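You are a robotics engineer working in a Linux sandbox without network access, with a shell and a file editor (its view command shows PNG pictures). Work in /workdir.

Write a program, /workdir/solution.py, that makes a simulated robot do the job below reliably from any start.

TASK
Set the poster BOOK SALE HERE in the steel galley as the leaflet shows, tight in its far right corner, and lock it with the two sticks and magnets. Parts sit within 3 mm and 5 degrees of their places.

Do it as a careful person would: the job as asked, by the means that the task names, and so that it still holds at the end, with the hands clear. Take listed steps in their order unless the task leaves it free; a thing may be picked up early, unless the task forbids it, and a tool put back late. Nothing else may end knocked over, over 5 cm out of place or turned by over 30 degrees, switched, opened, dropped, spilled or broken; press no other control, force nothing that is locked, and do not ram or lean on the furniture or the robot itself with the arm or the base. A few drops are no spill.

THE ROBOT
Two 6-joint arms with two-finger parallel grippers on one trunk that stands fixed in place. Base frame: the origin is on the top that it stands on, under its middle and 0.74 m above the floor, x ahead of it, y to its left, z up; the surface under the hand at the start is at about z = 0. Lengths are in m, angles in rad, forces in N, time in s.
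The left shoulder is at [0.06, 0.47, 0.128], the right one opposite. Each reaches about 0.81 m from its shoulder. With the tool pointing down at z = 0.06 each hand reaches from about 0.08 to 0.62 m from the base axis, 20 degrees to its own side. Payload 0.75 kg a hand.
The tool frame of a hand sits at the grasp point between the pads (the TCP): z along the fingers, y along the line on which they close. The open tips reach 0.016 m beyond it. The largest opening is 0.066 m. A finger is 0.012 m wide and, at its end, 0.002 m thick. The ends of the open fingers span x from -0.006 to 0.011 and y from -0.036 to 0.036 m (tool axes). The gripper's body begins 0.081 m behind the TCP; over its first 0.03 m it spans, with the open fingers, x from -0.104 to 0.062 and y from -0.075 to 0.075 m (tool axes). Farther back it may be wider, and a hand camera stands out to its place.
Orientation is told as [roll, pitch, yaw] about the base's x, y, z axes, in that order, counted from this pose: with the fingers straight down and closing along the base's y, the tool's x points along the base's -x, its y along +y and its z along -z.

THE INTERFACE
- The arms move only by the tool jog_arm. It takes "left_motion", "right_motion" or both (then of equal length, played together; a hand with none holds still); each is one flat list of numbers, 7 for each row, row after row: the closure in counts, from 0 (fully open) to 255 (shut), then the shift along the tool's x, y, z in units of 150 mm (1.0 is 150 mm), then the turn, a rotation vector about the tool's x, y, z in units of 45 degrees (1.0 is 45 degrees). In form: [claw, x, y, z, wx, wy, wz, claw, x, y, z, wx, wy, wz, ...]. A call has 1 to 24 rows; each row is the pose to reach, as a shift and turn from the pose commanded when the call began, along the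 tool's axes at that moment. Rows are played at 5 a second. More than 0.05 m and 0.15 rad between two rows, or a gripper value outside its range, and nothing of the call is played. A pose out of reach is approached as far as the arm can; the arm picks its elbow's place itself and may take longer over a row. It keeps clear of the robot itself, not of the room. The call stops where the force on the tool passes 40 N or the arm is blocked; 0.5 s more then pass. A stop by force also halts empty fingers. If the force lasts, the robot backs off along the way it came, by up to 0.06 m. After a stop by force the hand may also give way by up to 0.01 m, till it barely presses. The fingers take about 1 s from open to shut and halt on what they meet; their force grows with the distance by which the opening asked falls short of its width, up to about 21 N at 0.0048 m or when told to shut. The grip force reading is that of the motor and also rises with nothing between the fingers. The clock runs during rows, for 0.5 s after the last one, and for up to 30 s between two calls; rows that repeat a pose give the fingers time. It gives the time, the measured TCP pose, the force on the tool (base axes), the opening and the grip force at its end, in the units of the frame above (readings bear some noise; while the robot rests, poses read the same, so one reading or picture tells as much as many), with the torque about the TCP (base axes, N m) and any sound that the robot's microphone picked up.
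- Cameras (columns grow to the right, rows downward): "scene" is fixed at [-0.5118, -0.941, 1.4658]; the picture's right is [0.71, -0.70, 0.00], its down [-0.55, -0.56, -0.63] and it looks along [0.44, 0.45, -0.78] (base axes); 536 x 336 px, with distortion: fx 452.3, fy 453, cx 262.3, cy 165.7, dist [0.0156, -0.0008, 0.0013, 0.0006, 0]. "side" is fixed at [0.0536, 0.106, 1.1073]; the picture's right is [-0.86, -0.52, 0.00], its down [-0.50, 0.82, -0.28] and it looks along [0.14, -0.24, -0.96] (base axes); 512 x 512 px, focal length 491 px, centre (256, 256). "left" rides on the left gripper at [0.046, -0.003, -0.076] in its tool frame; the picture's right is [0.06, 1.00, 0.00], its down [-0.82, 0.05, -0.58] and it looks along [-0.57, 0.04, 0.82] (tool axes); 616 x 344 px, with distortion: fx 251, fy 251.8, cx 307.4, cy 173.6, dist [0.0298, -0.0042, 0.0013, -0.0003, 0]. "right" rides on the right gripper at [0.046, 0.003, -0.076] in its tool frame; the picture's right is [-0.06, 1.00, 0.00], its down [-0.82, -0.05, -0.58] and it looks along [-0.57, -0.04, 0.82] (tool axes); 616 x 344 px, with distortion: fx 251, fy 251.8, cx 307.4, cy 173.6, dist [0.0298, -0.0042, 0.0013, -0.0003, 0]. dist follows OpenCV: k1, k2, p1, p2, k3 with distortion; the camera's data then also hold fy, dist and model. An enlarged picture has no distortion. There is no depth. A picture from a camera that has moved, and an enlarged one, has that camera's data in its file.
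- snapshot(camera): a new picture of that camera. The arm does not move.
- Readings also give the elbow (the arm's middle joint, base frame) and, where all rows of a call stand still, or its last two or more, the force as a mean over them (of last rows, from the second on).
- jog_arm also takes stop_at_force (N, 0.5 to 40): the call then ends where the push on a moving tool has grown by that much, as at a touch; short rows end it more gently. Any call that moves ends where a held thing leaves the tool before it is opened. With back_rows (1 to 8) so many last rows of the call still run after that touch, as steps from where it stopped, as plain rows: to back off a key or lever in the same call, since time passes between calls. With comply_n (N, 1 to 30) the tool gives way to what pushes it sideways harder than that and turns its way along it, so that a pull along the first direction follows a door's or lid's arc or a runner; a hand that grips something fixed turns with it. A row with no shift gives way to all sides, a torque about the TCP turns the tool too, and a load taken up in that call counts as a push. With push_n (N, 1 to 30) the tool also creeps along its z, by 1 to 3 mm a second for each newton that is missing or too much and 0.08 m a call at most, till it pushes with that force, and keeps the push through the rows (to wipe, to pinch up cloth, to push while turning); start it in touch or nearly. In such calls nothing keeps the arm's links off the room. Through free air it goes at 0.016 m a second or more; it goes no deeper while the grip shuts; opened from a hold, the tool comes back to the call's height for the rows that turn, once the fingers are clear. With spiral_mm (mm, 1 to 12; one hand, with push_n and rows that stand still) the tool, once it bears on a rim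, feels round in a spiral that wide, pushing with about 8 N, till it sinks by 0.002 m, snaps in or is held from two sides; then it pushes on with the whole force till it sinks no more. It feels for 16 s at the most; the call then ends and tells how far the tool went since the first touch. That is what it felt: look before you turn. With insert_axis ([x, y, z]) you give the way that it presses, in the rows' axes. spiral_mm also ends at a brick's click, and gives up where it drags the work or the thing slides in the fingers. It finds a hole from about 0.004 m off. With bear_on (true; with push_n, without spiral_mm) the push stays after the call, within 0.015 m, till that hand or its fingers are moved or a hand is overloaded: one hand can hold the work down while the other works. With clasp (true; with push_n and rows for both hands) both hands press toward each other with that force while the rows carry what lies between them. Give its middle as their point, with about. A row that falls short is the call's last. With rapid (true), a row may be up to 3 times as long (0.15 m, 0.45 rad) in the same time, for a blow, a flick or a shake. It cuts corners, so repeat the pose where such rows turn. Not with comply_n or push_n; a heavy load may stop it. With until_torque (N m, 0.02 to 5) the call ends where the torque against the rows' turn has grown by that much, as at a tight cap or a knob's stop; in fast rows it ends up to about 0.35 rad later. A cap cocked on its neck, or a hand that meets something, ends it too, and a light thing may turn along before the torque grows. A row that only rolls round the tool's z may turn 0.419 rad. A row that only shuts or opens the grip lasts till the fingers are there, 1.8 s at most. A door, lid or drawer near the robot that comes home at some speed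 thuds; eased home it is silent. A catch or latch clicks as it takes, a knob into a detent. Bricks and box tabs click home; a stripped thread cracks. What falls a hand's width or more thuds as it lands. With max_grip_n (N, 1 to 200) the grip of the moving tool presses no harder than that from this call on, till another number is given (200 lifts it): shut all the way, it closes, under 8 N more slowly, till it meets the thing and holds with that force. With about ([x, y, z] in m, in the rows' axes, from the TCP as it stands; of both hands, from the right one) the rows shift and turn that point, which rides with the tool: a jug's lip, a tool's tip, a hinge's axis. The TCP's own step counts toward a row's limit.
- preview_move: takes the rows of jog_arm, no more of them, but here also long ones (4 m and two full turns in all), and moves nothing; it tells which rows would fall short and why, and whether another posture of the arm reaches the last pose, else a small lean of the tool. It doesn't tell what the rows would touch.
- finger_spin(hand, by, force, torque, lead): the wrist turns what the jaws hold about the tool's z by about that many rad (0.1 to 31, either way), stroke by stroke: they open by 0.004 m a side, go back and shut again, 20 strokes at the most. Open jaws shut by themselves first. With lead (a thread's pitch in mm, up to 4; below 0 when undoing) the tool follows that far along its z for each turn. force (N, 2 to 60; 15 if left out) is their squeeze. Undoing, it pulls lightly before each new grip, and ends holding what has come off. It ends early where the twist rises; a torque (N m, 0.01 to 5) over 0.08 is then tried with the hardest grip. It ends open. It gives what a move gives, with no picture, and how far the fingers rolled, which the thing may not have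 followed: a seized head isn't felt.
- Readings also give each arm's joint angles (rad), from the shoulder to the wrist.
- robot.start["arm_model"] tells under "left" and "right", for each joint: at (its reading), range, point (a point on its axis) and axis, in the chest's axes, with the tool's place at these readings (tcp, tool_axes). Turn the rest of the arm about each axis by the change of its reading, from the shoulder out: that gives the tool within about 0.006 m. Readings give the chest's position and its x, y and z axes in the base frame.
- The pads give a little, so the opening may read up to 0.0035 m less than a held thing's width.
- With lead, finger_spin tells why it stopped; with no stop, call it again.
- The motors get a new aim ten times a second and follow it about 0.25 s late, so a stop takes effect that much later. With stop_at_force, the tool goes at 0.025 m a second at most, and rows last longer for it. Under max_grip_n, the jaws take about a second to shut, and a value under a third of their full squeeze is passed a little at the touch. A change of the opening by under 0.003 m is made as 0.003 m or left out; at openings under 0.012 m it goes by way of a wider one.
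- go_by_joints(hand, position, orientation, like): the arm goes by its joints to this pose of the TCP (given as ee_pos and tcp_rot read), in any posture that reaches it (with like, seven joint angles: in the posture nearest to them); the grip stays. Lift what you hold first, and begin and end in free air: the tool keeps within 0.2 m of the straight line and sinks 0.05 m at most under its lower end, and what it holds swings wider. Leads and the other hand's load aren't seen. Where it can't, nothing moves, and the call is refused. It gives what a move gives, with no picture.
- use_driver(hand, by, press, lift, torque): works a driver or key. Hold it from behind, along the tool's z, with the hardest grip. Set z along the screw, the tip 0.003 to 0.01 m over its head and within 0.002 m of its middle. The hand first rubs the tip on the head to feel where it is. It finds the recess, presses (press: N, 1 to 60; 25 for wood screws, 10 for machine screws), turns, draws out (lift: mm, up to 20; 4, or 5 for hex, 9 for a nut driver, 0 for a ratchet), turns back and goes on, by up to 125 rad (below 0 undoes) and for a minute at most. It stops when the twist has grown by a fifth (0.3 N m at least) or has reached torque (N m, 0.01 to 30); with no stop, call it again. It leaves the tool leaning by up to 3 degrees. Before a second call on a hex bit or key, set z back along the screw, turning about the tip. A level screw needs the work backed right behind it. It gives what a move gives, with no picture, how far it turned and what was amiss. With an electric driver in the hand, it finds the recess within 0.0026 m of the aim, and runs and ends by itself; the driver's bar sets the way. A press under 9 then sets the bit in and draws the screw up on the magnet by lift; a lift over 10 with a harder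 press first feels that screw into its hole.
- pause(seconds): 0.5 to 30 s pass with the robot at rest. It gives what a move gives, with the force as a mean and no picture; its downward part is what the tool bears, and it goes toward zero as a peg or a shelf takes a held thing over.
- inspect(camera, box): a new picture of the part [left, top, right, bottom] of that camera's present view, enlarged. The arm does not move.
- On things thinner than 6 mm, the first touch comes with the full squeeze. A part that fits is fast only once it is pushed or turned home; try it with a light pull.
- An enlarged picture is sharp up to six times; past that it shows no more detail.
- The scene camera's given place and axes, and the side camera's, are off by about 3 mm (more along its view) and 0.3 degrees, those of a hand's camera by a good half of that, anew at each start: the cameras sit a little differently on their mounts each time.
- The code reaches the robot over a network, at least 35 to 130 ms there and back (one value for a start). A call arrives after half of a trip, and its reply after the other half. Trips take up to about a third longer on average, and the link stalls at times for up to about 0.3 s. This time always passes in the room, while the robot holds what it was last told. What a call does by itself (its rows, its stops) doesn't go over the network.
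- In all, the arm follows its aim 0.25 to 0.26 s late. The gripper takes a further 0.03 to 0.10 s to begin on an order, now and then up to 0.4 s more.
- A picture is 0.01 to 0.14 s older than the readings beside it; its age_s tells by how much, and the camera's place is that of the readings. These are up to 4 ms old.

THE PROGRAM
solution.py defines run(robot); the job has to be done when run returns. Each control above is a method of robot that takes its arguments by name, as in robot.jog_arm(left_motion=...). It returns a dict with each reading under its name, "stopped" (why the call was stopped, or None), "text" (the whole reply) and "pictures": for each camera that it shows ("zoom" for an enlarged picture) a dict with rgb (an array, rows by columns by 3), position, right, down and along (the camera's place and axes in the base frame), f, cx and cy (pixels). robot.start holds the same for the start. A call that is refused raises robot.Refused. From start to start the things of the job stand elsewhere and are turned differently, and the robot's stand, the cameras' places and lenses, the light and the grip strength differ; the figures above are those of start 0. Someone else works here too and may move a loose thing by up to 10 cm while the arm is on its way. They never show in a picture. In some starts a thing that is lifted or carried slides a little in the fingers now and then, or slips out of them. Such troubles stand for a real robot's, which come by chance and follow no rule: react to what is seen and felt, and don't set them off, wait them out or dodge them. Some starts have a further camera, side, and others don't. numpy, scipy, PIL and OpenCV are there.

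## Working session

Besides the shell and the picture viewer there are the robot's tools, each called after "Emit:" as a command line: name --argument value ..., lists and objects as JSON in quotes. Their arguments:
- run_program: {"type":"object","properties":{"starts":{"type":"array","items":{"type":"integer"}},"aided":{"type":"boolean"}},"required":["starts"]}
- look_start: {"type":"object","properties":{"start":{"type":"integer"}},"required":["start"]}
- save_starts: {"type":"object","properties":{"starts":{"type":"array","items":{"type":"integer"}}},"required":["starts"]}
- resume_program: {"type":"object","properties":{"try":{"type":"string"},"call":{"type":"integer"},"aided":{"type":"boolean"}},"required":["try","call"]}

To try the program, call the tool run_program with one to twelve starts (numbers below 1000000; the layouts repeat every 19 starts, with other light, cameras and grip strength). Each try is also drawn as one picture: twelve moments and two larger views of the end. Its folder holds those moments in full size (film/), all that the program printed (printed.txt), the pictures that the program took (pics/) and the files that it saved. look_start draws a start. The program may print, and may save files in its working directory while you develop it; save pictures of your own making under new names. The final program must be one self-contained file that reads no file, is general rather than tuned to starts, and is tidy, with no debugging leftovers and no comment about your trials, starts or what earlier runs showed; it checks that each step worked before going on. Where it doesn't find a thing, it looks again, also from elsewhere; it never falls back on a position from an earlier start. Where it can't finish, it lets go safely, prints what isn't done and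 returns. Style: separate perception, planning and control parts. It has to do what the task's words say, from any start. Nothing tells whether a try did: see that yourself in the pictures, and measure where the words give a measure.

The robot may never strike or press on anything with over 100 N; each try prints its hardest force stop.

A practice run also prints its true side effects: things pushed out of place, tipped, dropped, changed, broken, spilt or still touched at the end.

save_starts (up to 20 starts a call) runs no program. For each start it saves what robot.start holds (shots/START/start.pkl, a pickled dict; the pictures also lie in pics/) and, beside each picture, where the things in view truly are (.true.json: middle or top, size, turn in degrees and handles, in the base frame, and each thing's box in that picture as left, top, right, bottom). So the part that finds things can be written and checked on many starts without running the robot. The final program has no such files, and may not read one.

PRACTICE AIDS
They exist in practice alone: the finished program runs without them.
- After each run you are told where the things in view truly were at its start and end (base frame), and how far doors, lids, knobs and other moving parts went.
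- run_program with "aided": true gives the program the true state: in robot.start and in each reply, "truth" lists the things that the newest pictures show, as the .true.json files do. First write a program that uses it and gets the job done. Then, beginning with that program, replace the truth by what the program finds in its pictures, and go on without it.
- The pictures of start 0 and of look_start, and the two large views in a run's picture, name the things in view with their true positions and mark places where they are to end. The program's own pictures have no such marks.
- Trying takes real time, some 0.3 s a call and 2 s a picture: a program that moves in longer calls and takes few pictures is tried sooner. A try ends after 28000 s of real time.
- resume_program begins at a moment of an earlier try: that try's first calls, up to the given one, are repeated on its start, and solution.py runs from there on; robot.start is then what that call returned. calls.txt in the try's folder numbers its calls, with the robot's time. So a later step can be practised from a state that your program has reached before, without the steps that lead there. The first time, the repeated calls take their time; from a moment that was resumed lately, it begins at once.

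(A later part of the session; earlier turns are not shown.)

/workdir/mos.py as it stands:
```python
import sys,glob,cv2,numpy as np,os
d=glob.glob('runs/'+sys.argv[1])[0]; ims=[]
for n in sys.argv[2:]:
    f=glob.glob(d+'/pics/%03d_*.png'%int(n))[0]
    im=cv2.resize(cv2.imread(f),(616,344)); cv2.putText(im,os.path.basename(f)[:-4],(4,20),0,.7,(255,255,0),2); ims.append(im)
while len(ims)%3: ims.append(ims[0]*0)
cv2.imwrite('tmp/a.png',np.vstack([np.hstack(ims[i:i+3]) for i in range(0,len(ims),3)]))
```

View /workdir/tmp/b.png

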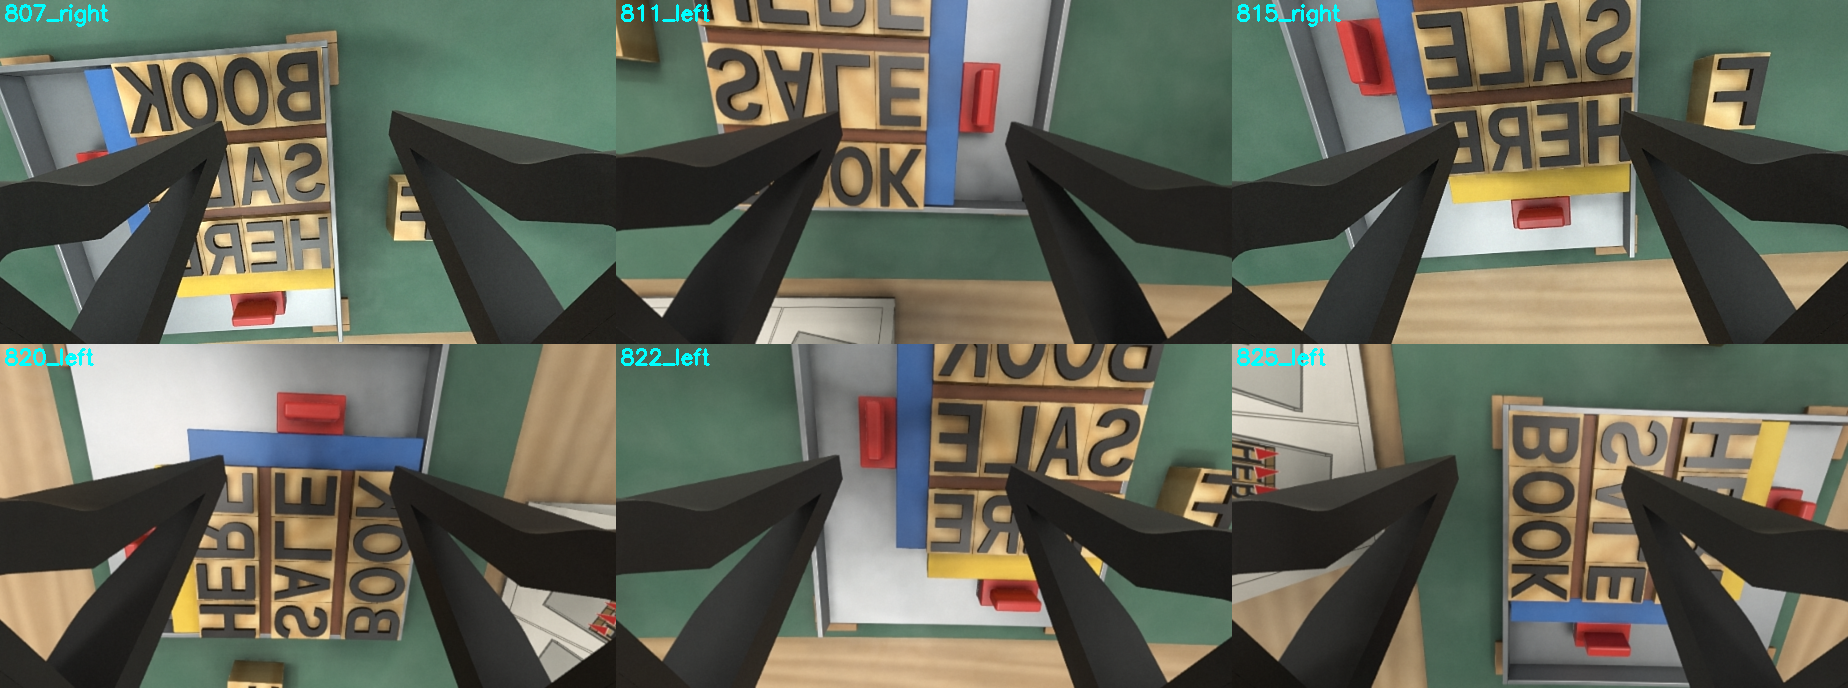

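View /workdir/tmp/a.png

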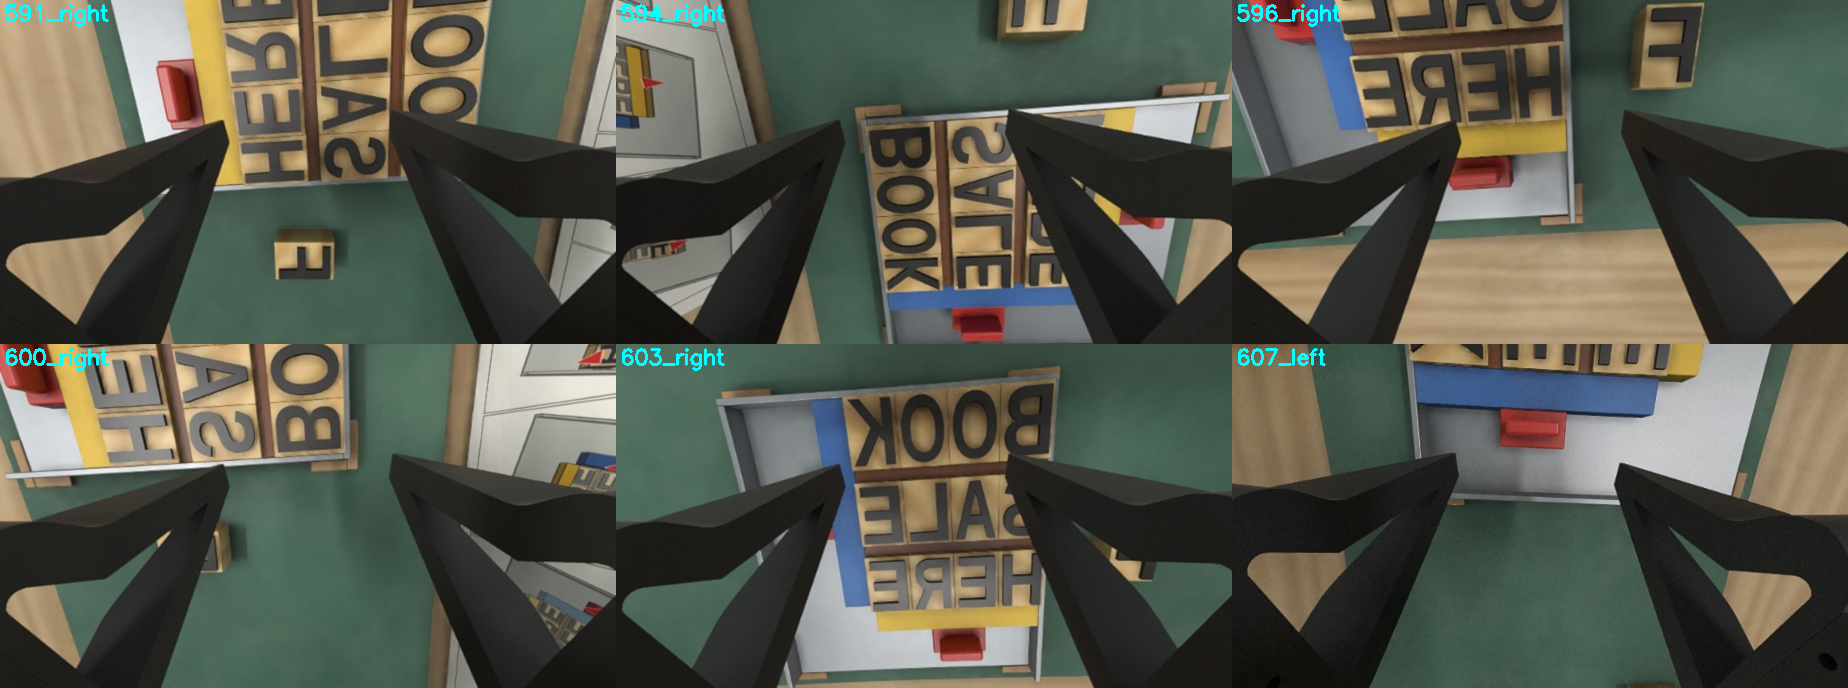

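```bash
cd /workdir && ls runs/031_start173/pics/*.png | sed 's/.*\///' | sort -n | tail -56 | tr '\n' ' '; echo; sed -n 560,700p runs/031_start173/calls.txt | awk '{printf "%s:%s:%s ", $1,$2,substr($4,1,3)}'
```

```text
572_left.png 579_left.png 587_left.png 589_left.png 597_left.png 600_right.png 604_left.png 608_right.png 612_left.png 618_left.png 626_left.png 630_right.png 633_left.png 637_right.png 640_right.png 647_right.png 655_right.png 660_left.png 668_left.png 677_left.png 681_left.png 693_left.png 695_left.png 697_left.png 699_left.png 702_right.png 705_left.png 708_left.png 710_left.png 717_left.png 724_left.png 730_left.png 733_left.png 736_right.png 739_left.png 742_left.png 744_left.png 746_left.png 755_left.png 758_right.png 761_left.png 768_left.png 776_left.png 778_left.png 780_left.png 789_left.png 797_left.png 800_right.png 803_left.png 807_right.png 811_left.png 815_right.png 820_left.png 822_left.png 825_left.png 827_left.png 
560:1043.9:jog 561:1045.2:jog 562:1047.0:jog 563:1050.9:jog 564:1051.0:sna 565:1053.1:jog 566:1054.7:jog 567:1056.5:jog 568:1058.1:jog 569:1059.1:jog 570:1060.9:jog 571:1062.3:jog 572:1062.4:sna 573:1067.4:jog 574:1071.7:jog 575:1071.8:sna 576:1076.6:jog 577:1081.0:jog 578:1081.2:sna 579:1086.3:jog 580:1089.8:jog 581:1093.2:jog 582:1093.3:sna 583:1098.4:jog 584:1102.5:jog 585:1102.6:sna 586:1105.0:jog 587:1106.7:jog 588:1107.9:jog 589:1109.1:jog 590:1110.9:jog 591:1114.1:jog 592:1114.2:sna 593:1116.1:jog 594:1117.7:jog 595:1119.3:jog 596:1121.1:jog 597:1122.1:jog 598:1124.0:jog 599:1125.4:jog 600:1125.5:sna 601:1130.4:jog 602:1134.0:jog 603:1137.4:jog 604:1137.5:sna 605:1139.4:jog 606:1140.8:jog 607:1142.2:jog 608:1143.8:jog 609:1145.0:jog 610:1146.9:jog 611:1149.9:jog 612:1150.0:sna 613:1151.9:jog 614:1153.5:jog 615:1155.3:jog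 616:1156.8:jog 617:1158.1:jog 618:1158.9:go_ 619:1160.5:jog 620:1162.1:jog 621:1162.2:sna 622:1166.3:jog 623:1171.4:jog 624:1176.2:jog 625:1176.3:sna 626:1179.5:jog 627:1181.1:jog 628:1182.3:jog 629:1183.5:jog 630:1184.8:jog 631:1186.4:jog 632:1188.0:jog 633:1189.0:jog 634:1190.8:jog 635:1192.2:jog 636:1192.3:sna 637:1197.2:jog 638:1197.3:sna 639:1201.7:jog 640:1201.8:sna 641:1205.6:jog 642:1205.7:sna 643:1210.6:jog 644:1215.0:jog 645:1215.2:sna 646:1220.2:jog 647:1224.7:jog 648:1224.8:sna 649:1230.2:jog 650:1234.8:jog 651:1234.9:sna 652:1239.8:jog 653:1240.0:sna 654:1242.2:jog 655:1243.6:jog 656:1245.2:jog 657:1247.2:jog 658:1249.4:jog 659:1250.8:jog 660:1251.0:sna 661:1253.1:jog 662:1254.8:jog 663:1256.7:jog 664:1258.9:jog 665:1260.1:jog 666:1260.2:sna 667:1262.4:jog 668:1264.1:jog 669:1266.1:jog 670:1268.3:jog 671:1269.5:jog 672:1269.6:sna 673:1273.5:jog 674:1276.9:jog 675:1277.0:sna 676:1282.1:jog 677:1286.9:jog 678:1287.0:sna 679:1292.5:jog 680:1296.6:jog 681:1296.7:sna 682:1301.0:jog 683:1304.6:jog 684:1304.7:sna 685:1309.0:jog 686:1309.1:sna 687:1312.7:jog 688:1312.8:sna 689:1315.0:jog 690:1316.6:jog 691:1318.0:jog 692:1319.4:jog 693:1321.2:jog 694:1323.5:jog 695:1325.1:jog 696:1325.2:sna 697:1330.1:jog 698:1334.8:jog 699:1334.9:sna 700:1340.1:jog 
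```

```bash
cd /workdir && python mos.py 031_start173 637 640 647 655 660 668 677 681 693 699 702 710 717 724 730
```

```text
(no output)
```

View /workdir/tmp/a.png

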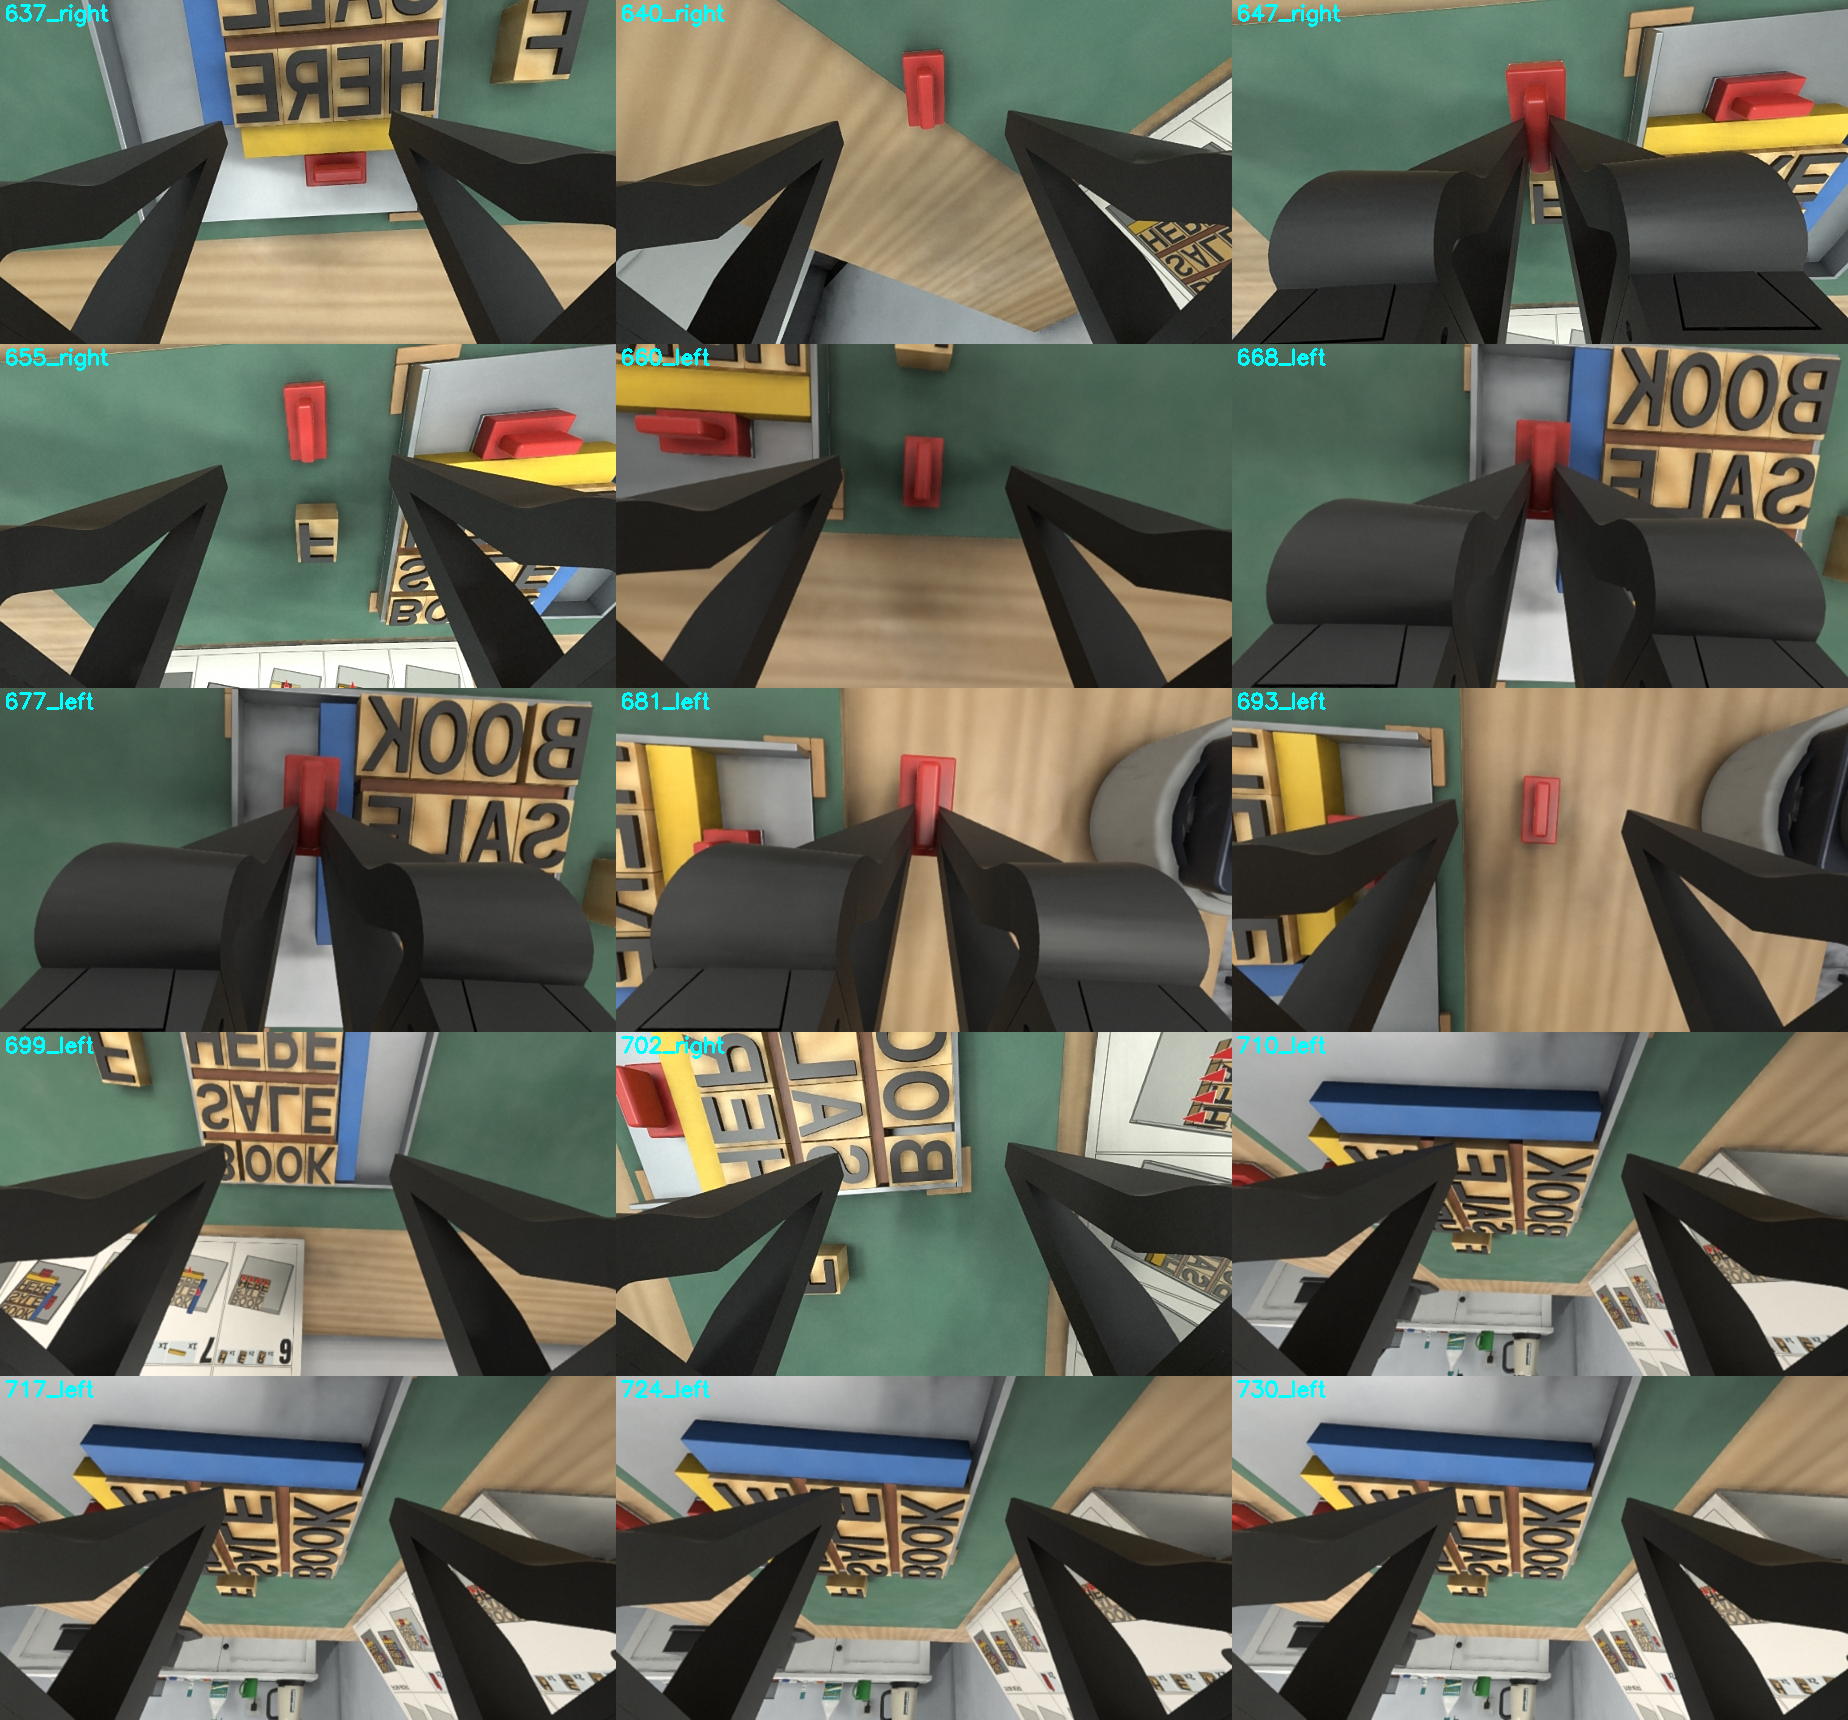

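```bash
cd /workdir && cp solution.py old/solution_final_ctx14a.py; cat src/7_control.py; cat dbg/rec.py | head -80; ls dbg
```

```text
# ======================================================================================
# Control
# ======================================================================================

class Interrupted(Exception):
    """A move was stopped, or cannot be made."""


def closure(gap):
    return int(round(255 * np.clip(1 - gap / FULL_GAP, 0, 1)))


class JointLag:
    """How far each soft joint rests from its command: it sags, and friction holds it back. Learns as the arm moves."""

    STIFFNESS = np.array([140, 115, 190, 40, 70, 19])  # N m per rad

    def __init__(self):
        # Per joint, in mrad: sag per m of gravity's lever, friction, friction per m of that lever, a constant.
        self.weights = np.array([[0, 3.2, 0, 0], [34.8, 7, 19.5, 0], [16.3, 0, 22, 0], [120, 2.8, 0, 0],
                                 [60, 4.5, 0, 0], [0, 4, 0, 0]]) * 1e-3
        doubt = np.array([[0, 1, 0, 0.5], [4, 2, 4, 2], [3, 2, 4, 2], [60, 1, 30, 1], [60, 1, 30, 1], [0, 1, 0, 1]])
        self.covs = np.array([np.diag((row * 1e-3) ** 2) for row in doubt])

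    @staticmethod
    def _terms(model, q, directions):
        T, axes, points = model.chain(q)
        levers = np.array([(np.cross(mass - points, -EZ) * axes).sum(1) for mass in (points[2], points[4], T[:3, 3])])
        levers[0, 2:] = 0
        lever = np.array([0.3, 1, 0.3]) @ levers
        return np.c_[lever, -directions, -directions * np.abs(lever), np.ones(6)]

    def command(self, model, q, directions, force):
        """The pose to command for the joints to come to q in these directions, pushing with that force."""
        lag = (self._terms(model, q, directions) * self.weights).sum(1)
        torques = model.jacobian(q, apply(model.pose(q), FINGERTIP))[:3].T @ force
        return model.pose(q - lag + torques / self.STIFFNESS)

    def learn(self, model, q, directions, miss):
        terms = self._terms(model, q, directions)
        for j in np.flatnonzero((np.abs(directions) == 1) & (np.abs(miss) < 0.02)):
            cov = self.covs[j] + np.diag([0, 1e-8, 1e-8, 2e-8])
            gain = cov @ terms[j] / (terms[j] @ cov @ terms[j] + 0.002 ** 2)
            self.weights[j] += gain * miss[j]
            self.covs[j] = cov - np.outer(gain, terms[j] @ cov)


class Arm:
    """Moves one arm to true poses and takes pictures with its camera."""

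    ROW_SHIFT, ROW_TURN, ROWS_PER_CALL = 0.048, 0.145, 24

    def __init__(self, robot, hand):
        self.robot, self.hand = robot, hand
        self.model, self.lag = ArmModel(hand, robot.start), JointLag()
        self._read(robot.start)
        camera = camera_pose(robot.start["pictures"][hand])
        self.model.read_mount = self.model.mount = inv(self.model.pose(self.q)) @ camera
        self.claw = 0
        self._lose_command()

    @property
    def pose(self):
        return self.model.true_pose(self.q)

    def _read(self, reply):
        R = Rotation.from_euler("xyz", reply[f"{self.hand}_tcp_rot"]).as_matrix() @ TOOL_DOWN
        q = self.model.solve(frame(R, reply[f"{self.hand}_ee_pos"]))
        self.q = np.array(reply[f"{self.hand}_joint angles"])[ArmModel.JOINTS] if q is None else q
        self.gap = reply[f"{self.hand}_finger_gap"]

    def _lose_command(self):
        """At first and after a stop, the commanded pose is only known to be near the measured one."""
        self.command, self.knows_command = self.model.pose(self.q), False

    def shoot(self):
        picture = self.robot.snapshot(camera=self.hand)["pictures"][self.hand]
        q = self.model.solve(camera_pose(picture) @ inv(self.model.read_mount))
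        self.q = self.q if q is None else q
        return Shot(picture, self.model, self.q, self.gap)

    def _motion(self, commands, claws):
        steps = [inv(self.command) @ T for T in commands]
        rows = [[claw, *step[:3, 3] / 0.15, *logm(step[:3, :3]) / (45 * DEG)] for claw, step in zip(claws, steps)]
        return {f"{self.hand}_motion": np.ravel(rows).round(6).tolist()}

    def _play(self, commands):
        """Plays commanded poses as rows, with more rows between them where they lie too far apart."""
        poses = [self.command]
        for T in commands:
            last, d = poses[-1], offset(T, poses[-1])
            count = int(max(norm(d[:3]) / self.ROW_SHIFT, norm(d[3:]) / self.ROW_TURN)) + 1
            poses += [moved(last, d * (i + 1) / count) for i in range(count)]
        for batch in np.array_split(poses[1:], -(-(len(poses) - 1) // self.ROWS_PER_CALL)):
            try:
                reply = self.robot.jog_arm(**self._motion(batch, [self.claw] * len(batch)))
            except self.robot.Refused as refusal:
                raise Interrupted(str(refusal)) from refusal
            self._read(reply)
            self.command = frame(orthonormal(batch[-1][:3, :3]), batch[-1][:3, 3])
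            if reply["stopped"] or "out of reach" in reply["text"]:
                self._lose_command()
                raise Interrupted(reply["stopped"] or "a move fell short")

    def can_descend(self, T, hover, gap):
        """Whether the robot would let the hand come down from hover to T, with a little room to spare."""
        spare = 3 * MM * unit((self.model.shoulder - T[:3, 3]) * [1, 1, 0])
        angles = [self.model.readings_for(shifted(pose, spare)) for pose in (hover, T)]
        if any(q is None for q in angles):
            return False
        way = [*np.linspace(self.q, angles[0], 7)[1:], angles[1]]
        commands = [self.lag.command(self.model, q, np.zeros(6), np.zeros(3)) for q in way]
        try:
            reply = self.robot.preview_move(**self._motion(commands, [0] * 6 + [closure(gap)]))
        except self.robot.Refused:
            return True
        return not {"6", "7"} & set(re.findall(r"\d+", reply["text"].split("(")[0]))

    def take_command(self):
        """Makes the commanded pose known: rises into free air, then goes there by the joints."""
        if self.knows_command:
            return
        rise = 0.075 - self.pose[2, 3]
        if rise > 5 * MM:
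            try:
                self._play([shifted(self.command, (rise + 10 * MM) * EZ)])
            except Interrupted:
                pass
        target = self.lag.command(self.model, self.q, np.zeros(6), np.zeros(3))
        angles = Rotation.from_matrix(target[:3, :3] @ TOOL_DOWN).as_euler("xyz")
        try:
            reply = self.robot.go_by_joints(hand=self.hand, position=target[:3, 3].tolist(),
                                            orientation=angles.tolist(), like=np.insert(self.q, 2, 0).tolist())
        except self.robot.Refused as refusal:
            raise Interrupted(str(refusal)) from refusal
        self._read(reply)
        if reply["stopped"]:
            self._lose_command()
            raise Interrupted(reply["stopped"])
        self.command, self.knows_command = target, True

    def grip(self, gap):
        self.claw = closure(gap)
        self._play([self.command])

    def follow(self, poses, gap=None, force=None, pace=0.042):
        """Moves along straight lines through the poses, pace a row; with a force, it ends in touch and presses."""
        if gap is not None:
            self.claw = closure(gap)
        model, none = self.model, np.zeros(3)
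        way = [self.pose]
        for T in poses:
            last, d = way[-1], offset(T, way[-1])
            count = int(np.ceil(max(norm(d[:3]) / pace, norm(d[3:]) / 0.14) - 0.02))
            way += [moved(last, d * (i + 1) / count) for i in range(count)]
        if len(way) > 1 and norm(offset(way[-1], way[-2]) * [1, 1, 1, 0.3, 0.3, 0.3]) > 12 * MM:
            way.insert(-1, moved(way[-2], 0.75 * offset(way[-1], way[-2])))
        angles = [self.q] + [model.readings_for(T) for T in way[1:]]
        if any(q is None for q in angles):
            raise Interrupted("out of reach")
        commands, directions = [self.command], np.zeros(6)
        for before, q in zip(angles, angles[1:]):
            directions = np.clip((q - before) / 0.002, -1, 1)
            preload = self.lag.command(model, before, directions, none)
            if norm(offset(preload, commands[-1])[:3]) > 5 * MM:
                commands.append(preload)
            commands.append(self.lag.command(model, q, directions, none))
        commands.append(self.lag.command(model, angles[-1], directions, none if force is None else force))
        if force is not None:
            commands.append(commands[-1])
        commands.append(self.lag.command(model, angles[-1], np.zeros(6), none))
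        self._play(commands[1:])
        if force is None and self.knows_command and norm(self.miss(way[-1])) < 6 * MM:
            self.lag.learn(model, self.q, directions, self.q - angles[-1])

    def wipe(self, stroke):
        """Sinks onto what lies just under the fingertips, draws it along with a light pressure, and rises."""
        way = [shifted(self.command, share * stroke) for share in np.linspace(-1, 1, 20).clip(0)]
        try:
            self._read(self.robot.jog_arm(**self._motion(way, [self.claw] * len(way)), push_n=2))
        except self.robot.Refused as refusal:
            raise Interrupted(str(refusal)) from refusal
        self._lose_command()
        self.take_command()

    def miss(self, T):
        """How far the fingertips are from where they would be at T."""
        return apply(self.pose, FINGERTIP) - apply(T, FINGERTIP)

    def reach(self, T, tolerance, gap=None):
        """Goes straight to a pose and corrects till the fingertips are within the tolerance, or nearly."""
        for attempt in range(4):
            self.follow([T], gap)
            miss = norm(self.miss(T))
            if (miss < tolerance and norm(offset(T, self.pose)[3:]) < DEG) or (attempt and miss > 6 * MM):
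                break
        if miss > tolerance + 3 * MM:
            raise Interrupted("something is in the hand's way")

    def descend(self, T, hover, gap=None):
        """Comes down from above, lining up first where the fingers are still clear of everything."""
        self.reach(moved(T, 0.5 * offset(hover, T)), 2.5 * MM, gap)
        self.reach(T, 1.5 * MM)
import os as _os, pickle as _pk, time as _time, traceback as _tb
np.set_printoptions(precision=1, suppress=True, linewidth=200)
class Recorder:
    def __init__(s, robot):
        s.r=robot; s.Refused=robot.Refused; s.start=robot.start; s.f=open('calls.pkl','wb'); s.n=0; s.npic=0; s.t=0
        _pk.dump({k:v for k,v in robot.start.items() if k!='pictures'}|{'pictures':{c:{k:v for k,v in p.items() if k!='rgb'} for c,p in robot.start['pictures'].items()}},s.f)
    def __getattr__(s, name):
        def call(**kw):
            s.n+=1
            try: r=getattr(s.r,name)(**kw)
            except s.Refused as e:
                _pk.dump((name,kw,str(e)),s.f); raise
            s.t=r.get('t',s.t)
            c={k:v for k,v in r.items() if k!='pictures'}
            c['pictures']={cam:{k:v for k,v in p.items() if k!='rgb'}|{'sum':int(p['rgb'].sum())} for cam,p in (r.get('pictures') or {}).items()}
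            s.npic+=len(c['pictures'])
            _pk.dump((name,kw,c),s.f); s.f.flush()
            return r
        return call
REC=None
LOG=open('log.txt','w') if 'runs' in _os.getcwd() else None
def say(*a):
    print(f'[{REC.n} p{REC.npic} t{REC.t:.0f}]' if REC else '',*a,file=LOG,flush=True)
_run=run
def run(robot):
    global REC
    REC=Recorder(robot); t0=_time.time()
    try: _run(REC)
    except Exception: _tb.print_exc(); print(_tb.format_exc()[-900:])
    print('wall %.0f cpu %.0f calls %d pics %d MB %d'%(_time.time()-t0,_time.process_time(),REC.n,REC.npic,__import__('resource').getrusage(0).ru_maxrss/1024))
_follow=Arm.follow
def follow(s,poses,gap=None,force=None,pace=0.042):
    d=offset(poses[-1],s.pose)
    _follow(s,poses,gap,force,pace)
    say('   follow',s.hand[0],d[:3]*1e3,'to',apply(poses[-1],FINGERTIP)*1e3,'miss',s.miss(poses[-1])*1e3,'rot %.1f'%(norm(offset(poses[-1],s.pose)[3:])/DEG),'F' if force is not None else '','gap %.1f'%(s.gap*1e3))
Arm.follow=follow
edge.py
full.py
mag.py
preview.py
rec.py
surveyonly.py
tumble.py
twist.py
```

```bash
cd /workdir && sed -n 325,368p src/6_planning.py; cat mag.txt | head -40; cat dbg/mag.py; cat mg2.py | head -50
```

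```text
        grasps = list(grasps_of(parts[0]))
        return cheapest(itertools.product(self.arms, parts, grasps, places), first_cost, complete)

    @staticmethod
    def above(part, grasp):
        return shifted(part.T @ grasp.T, HOVER * unit(part.T[:3, :3] @ part.up + EZ))

    def landing(self, part, grasp, place, tight):
        """How to set a held part down: slid home where no finger is in the way, else with room left for it."""
        closing = (place @ grasp.T)[:3, 1]
        blocked = sum((d for d in tight if abs(d @ closing) > 0.7 and part.kind != "magnet"), np.zeros(3))
        slide = sum(tight, np.zeros(3)) - blocked
        gap, obstacles = max(grasp.width + 6 * MM, 15 * MM), self.scene.obstacles(part)
        rest, room = None, -np.inf
        for standoff in np.array([10, 12, 14, 16, 19]) * MM:
            trial = shifted(place, -standoff * blocked)
            more = self.finger_room(trial @ grasp.T, gap, obstacles)
            if room < MARGIN + 0.5 * MM and more > room + 0.4 * MM:
                rest, room = trial, more
        cost = 12 * shortfall(room, MARGIN) + self.hand_cost(rest @ grasp.T, gap, obstacles)
        clear = 2.5 * MM * (part.kind == "magnet")  # a magnet is kept off the steel till it is home
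        home = shifted(rest @ grasp.T, 2 * MM * slide + clear * EZ)
        low = shifted(home, 4 * MM * EZ - (12 if part.shape.is_bar else 9) * MM * slide)
        return SimpleNamespace(rest=rest, slide=slide, gap=gap, cost=cost, hover=shifted(low, 40 * MM * EZ), low=low,
                               way=[shifted(home, height * MM * EZ) for height in (2.5, -2)])

    def landing_of(self, arm, load, plan):
        """The landing for the part as it now sits in the hand; where its place is ruled out, a free spot."""
        def priced(grasp, place, tight):
            landing = self.landing(plan.part, grasp, place, tight)
            landing.cost += posture_cost(arm.model, landing.hover)
            return landing

        held = Grasp(inv(load.T), plan.grasp.width, 0)
        best = priced(held, plan.place, plan.tight)
        best.cost += np.inf if plan.is_diverted else 20 * plan.setbacks ** 2
        for grasp, fair_cost in ((held, 25), (plan.grasp, 60)):  # the ground turns a part back to how it was grasped
            if best.cost > fair_cost:
                spots = [T for spot in self.free_spots(plan.part)[:16] for T in like_poses(load.kind, spot)]
                best = min([best] + [priced(grasp, spot, []) for spot in spots], key=lambda landing: landing.cost)
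        return best

    # ---- pushing

# aided experiment: which motion shifts the parts; forced nudges with variants
import random as _rnd
MAG=open('mag.txt','w')
STATE=SimpleNamespace(prev=None,forced=0,up='A',down='a',rng=_rnd.Random(_os.getcwd()),job=None)
def probe(tag):
    t=REC.r.snapshot(camera='scene')['truth']; t=t['things'] if isinstance(t,dict) else t
    now=[(x['name'],np.array(x['centre'])*1e3) for x in t]; out=[]
    if STATE.prev:
        for n,c in now:
            same=[c0 for n0,c0 in STATE.prev if n0==n and norm(c0-c)<12]
            if same and STATE.job.scene.in_galley(c/1e3):
                d=(c-min(same,key=lambda c0:norm(c0-c))).round().astype(int)
                if d.any(): out.append('%s%s'%(n.split()[1][:4],tuple(d.tolist())))
    STATE.prev=now+[(n0,c0) for n0,c0 in (STATE.prev or []) if not any(n==n0 and norm(c0-c)<12 for n,c in now)]
    print('[%d p%d]'%(REC.n,REC.npic),tag,*out,file=MAG,flush=True)
_pick=Job.pick
def pick(s,plan):
    STATE.job=s
    if not (plan.part.kind=='magnet' and s.scene.in_galley(plan.part.centre)): return _pick(s,plan)
    arm=plan.arm; probe('before')
    arm.descend(plan.part.T@plan.grasp.T,plan.hover,plan.gap); s.take_hold(plan); probe('gripped')
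    s.scene.parts.remove(plan.part)
    v='B'; arm.follow([shifted(arm.pose,16*MM*EZ)],pace=1.5*MM)
    arm.follow([plan.hover]); probe('LIFT '+v+' '+arm.hand)
Job.pick=pick
_deliver=Job.deliver
def deliver(s):
    if s.load.kind!='magnet' or not s.carrying.tight: return _deliver(s)
    plan,load,arm=s.carrying,s.load,s.carrying.arm
    for attempt in range(4):
        landing=s.planner.landing_of(arm,load,plan)
        if attempt and norm(offset(landing.hover,arm.pose)*[1,1,.5,.1,.1,.1])<15*MM: break
        s.go(arm,landing.hover); s.check_load(); grasped=load.T; s.look(arm)
        if plan.is_nudge and norm(offset(load.T,grasped)*[1,1,1,.05,.05,.05])<5*MM: load.T=grasped
    plan.setbacks+=1
    probe('hover'); arm.descend(landing.low,landing.hover); s.check_load(); probe('low')
    v=STATE.rng.choice('cde'); way=[shifted(landing.home,h*MM*EZ) for h in (2.5,-2)]
    if v=='e':
        arm.follow(way[:1],force=landing.slide,pace=6*MM); probe('slid')
        arm.follow(way[1:],force=landing.slide-EZ,pace=6*MM)
    else:
        way=[shifted(landing.home,h*MM*EZ) for h in (2.5,2.5 if v=='d' else 1)]
        play=arm._play; arm._play=lambda c: play(c[:-1])
        try: arm.follow(way[1:],force=(2 if v=='d' else 1)*landing.slide,pace=6*MM)
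        finally: del arm._play
        probe('slid')
    probe('DOWN '+v+' '+arm.hand+' miss %s'%(arm.miss(way[1])*1e3))
    s.let_go(landing.rest,landing.gap); probe('OPEN '+v); s.withdraw(arm,-2*MM*landing.slide*(v!='e')); probe('AWAY '+v)
Job.deliver=deliver
_np2=Job.next_plan
def next_plan2(s):
    if STATE.forced<7 and s.rounds==0 and s.reached==len(s.slots)-1 and STATE.prev and s.slots[-1] in s.filled() and s.slots[-2] in s.filled():
        slot=s.slots[-2+STATE.forced%2]; return slot,s.planner.transfer([s.filled()[slot]],slot)
    return _np2(s)
Job.next_plan=next_plan2
_act=Job.act
def act(s,slot,plan):
    if s.reached==len(s.slots)-1 and s.slots[-1] in s.filled() and STATE.forced<7:
        STATE.forced+=1; _act(s,slot,plan); s.tries[slot,'act']=s.tries[slot,'all']=0
    else: _act(s,slot,plan)
Job.act=act
# mg2.py runs... : magnet set-downs: error along the tool's forward direction, load offset, height miss
from dv import *
import re
def vec(s): return np.array(s.split(),float)
for d in sys.argv[1:]:
    LK=load_looks(d)
    L=open(d+'/log.txt').read().split('\n'); plan=''
    for i,l in enumerate(L):
        if ' plan ' in l: plan=l
        if 'magnet FETCH' in plan and ' F gap' in l:
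            m=re.search(r'miss \[([^\]]*)\]',l); lo=re.search(r'miss \[([^\]]*)\]',L[i-1])
            pre=[x for x in L[:i] if ' look ' in x][-1]; post=[x for x in L[i:] if ' look ' in x][0]
            ld=re.search(r'load \[([^\]]*)\]',pre); n=int(re.search(r' p(\d+)',pre).group(1))
            sc,shot,load=restore(LK[n]); T=shot.model.true_pose(shot.q); f=-T[:3,0]*[1,1,0]; f/=norm(f)
            e=np.r_[vec(' '.join(post.split(';')[-2].split()[1:3])),0]
            print(d[5:],n,plan.split('plan the ')[1][:4],'nudge' if 'gap 16' in plan else 'first',shot.model.hand if hasattr(shot.model,'hand') else '', 'fwd',f[:2].round(),'lean',plan.split('lean')[1].split()[0],'err fwd %.1f'%(e@f),'lowmiss fwd %.1f'%(vec(lo.group(1))@f),'endmiss fwd %.1f z %.1f'%(vec(m.group(1))@f,vec(m.group(1))[2]-2),'load',vec(ld.group(1)))
```

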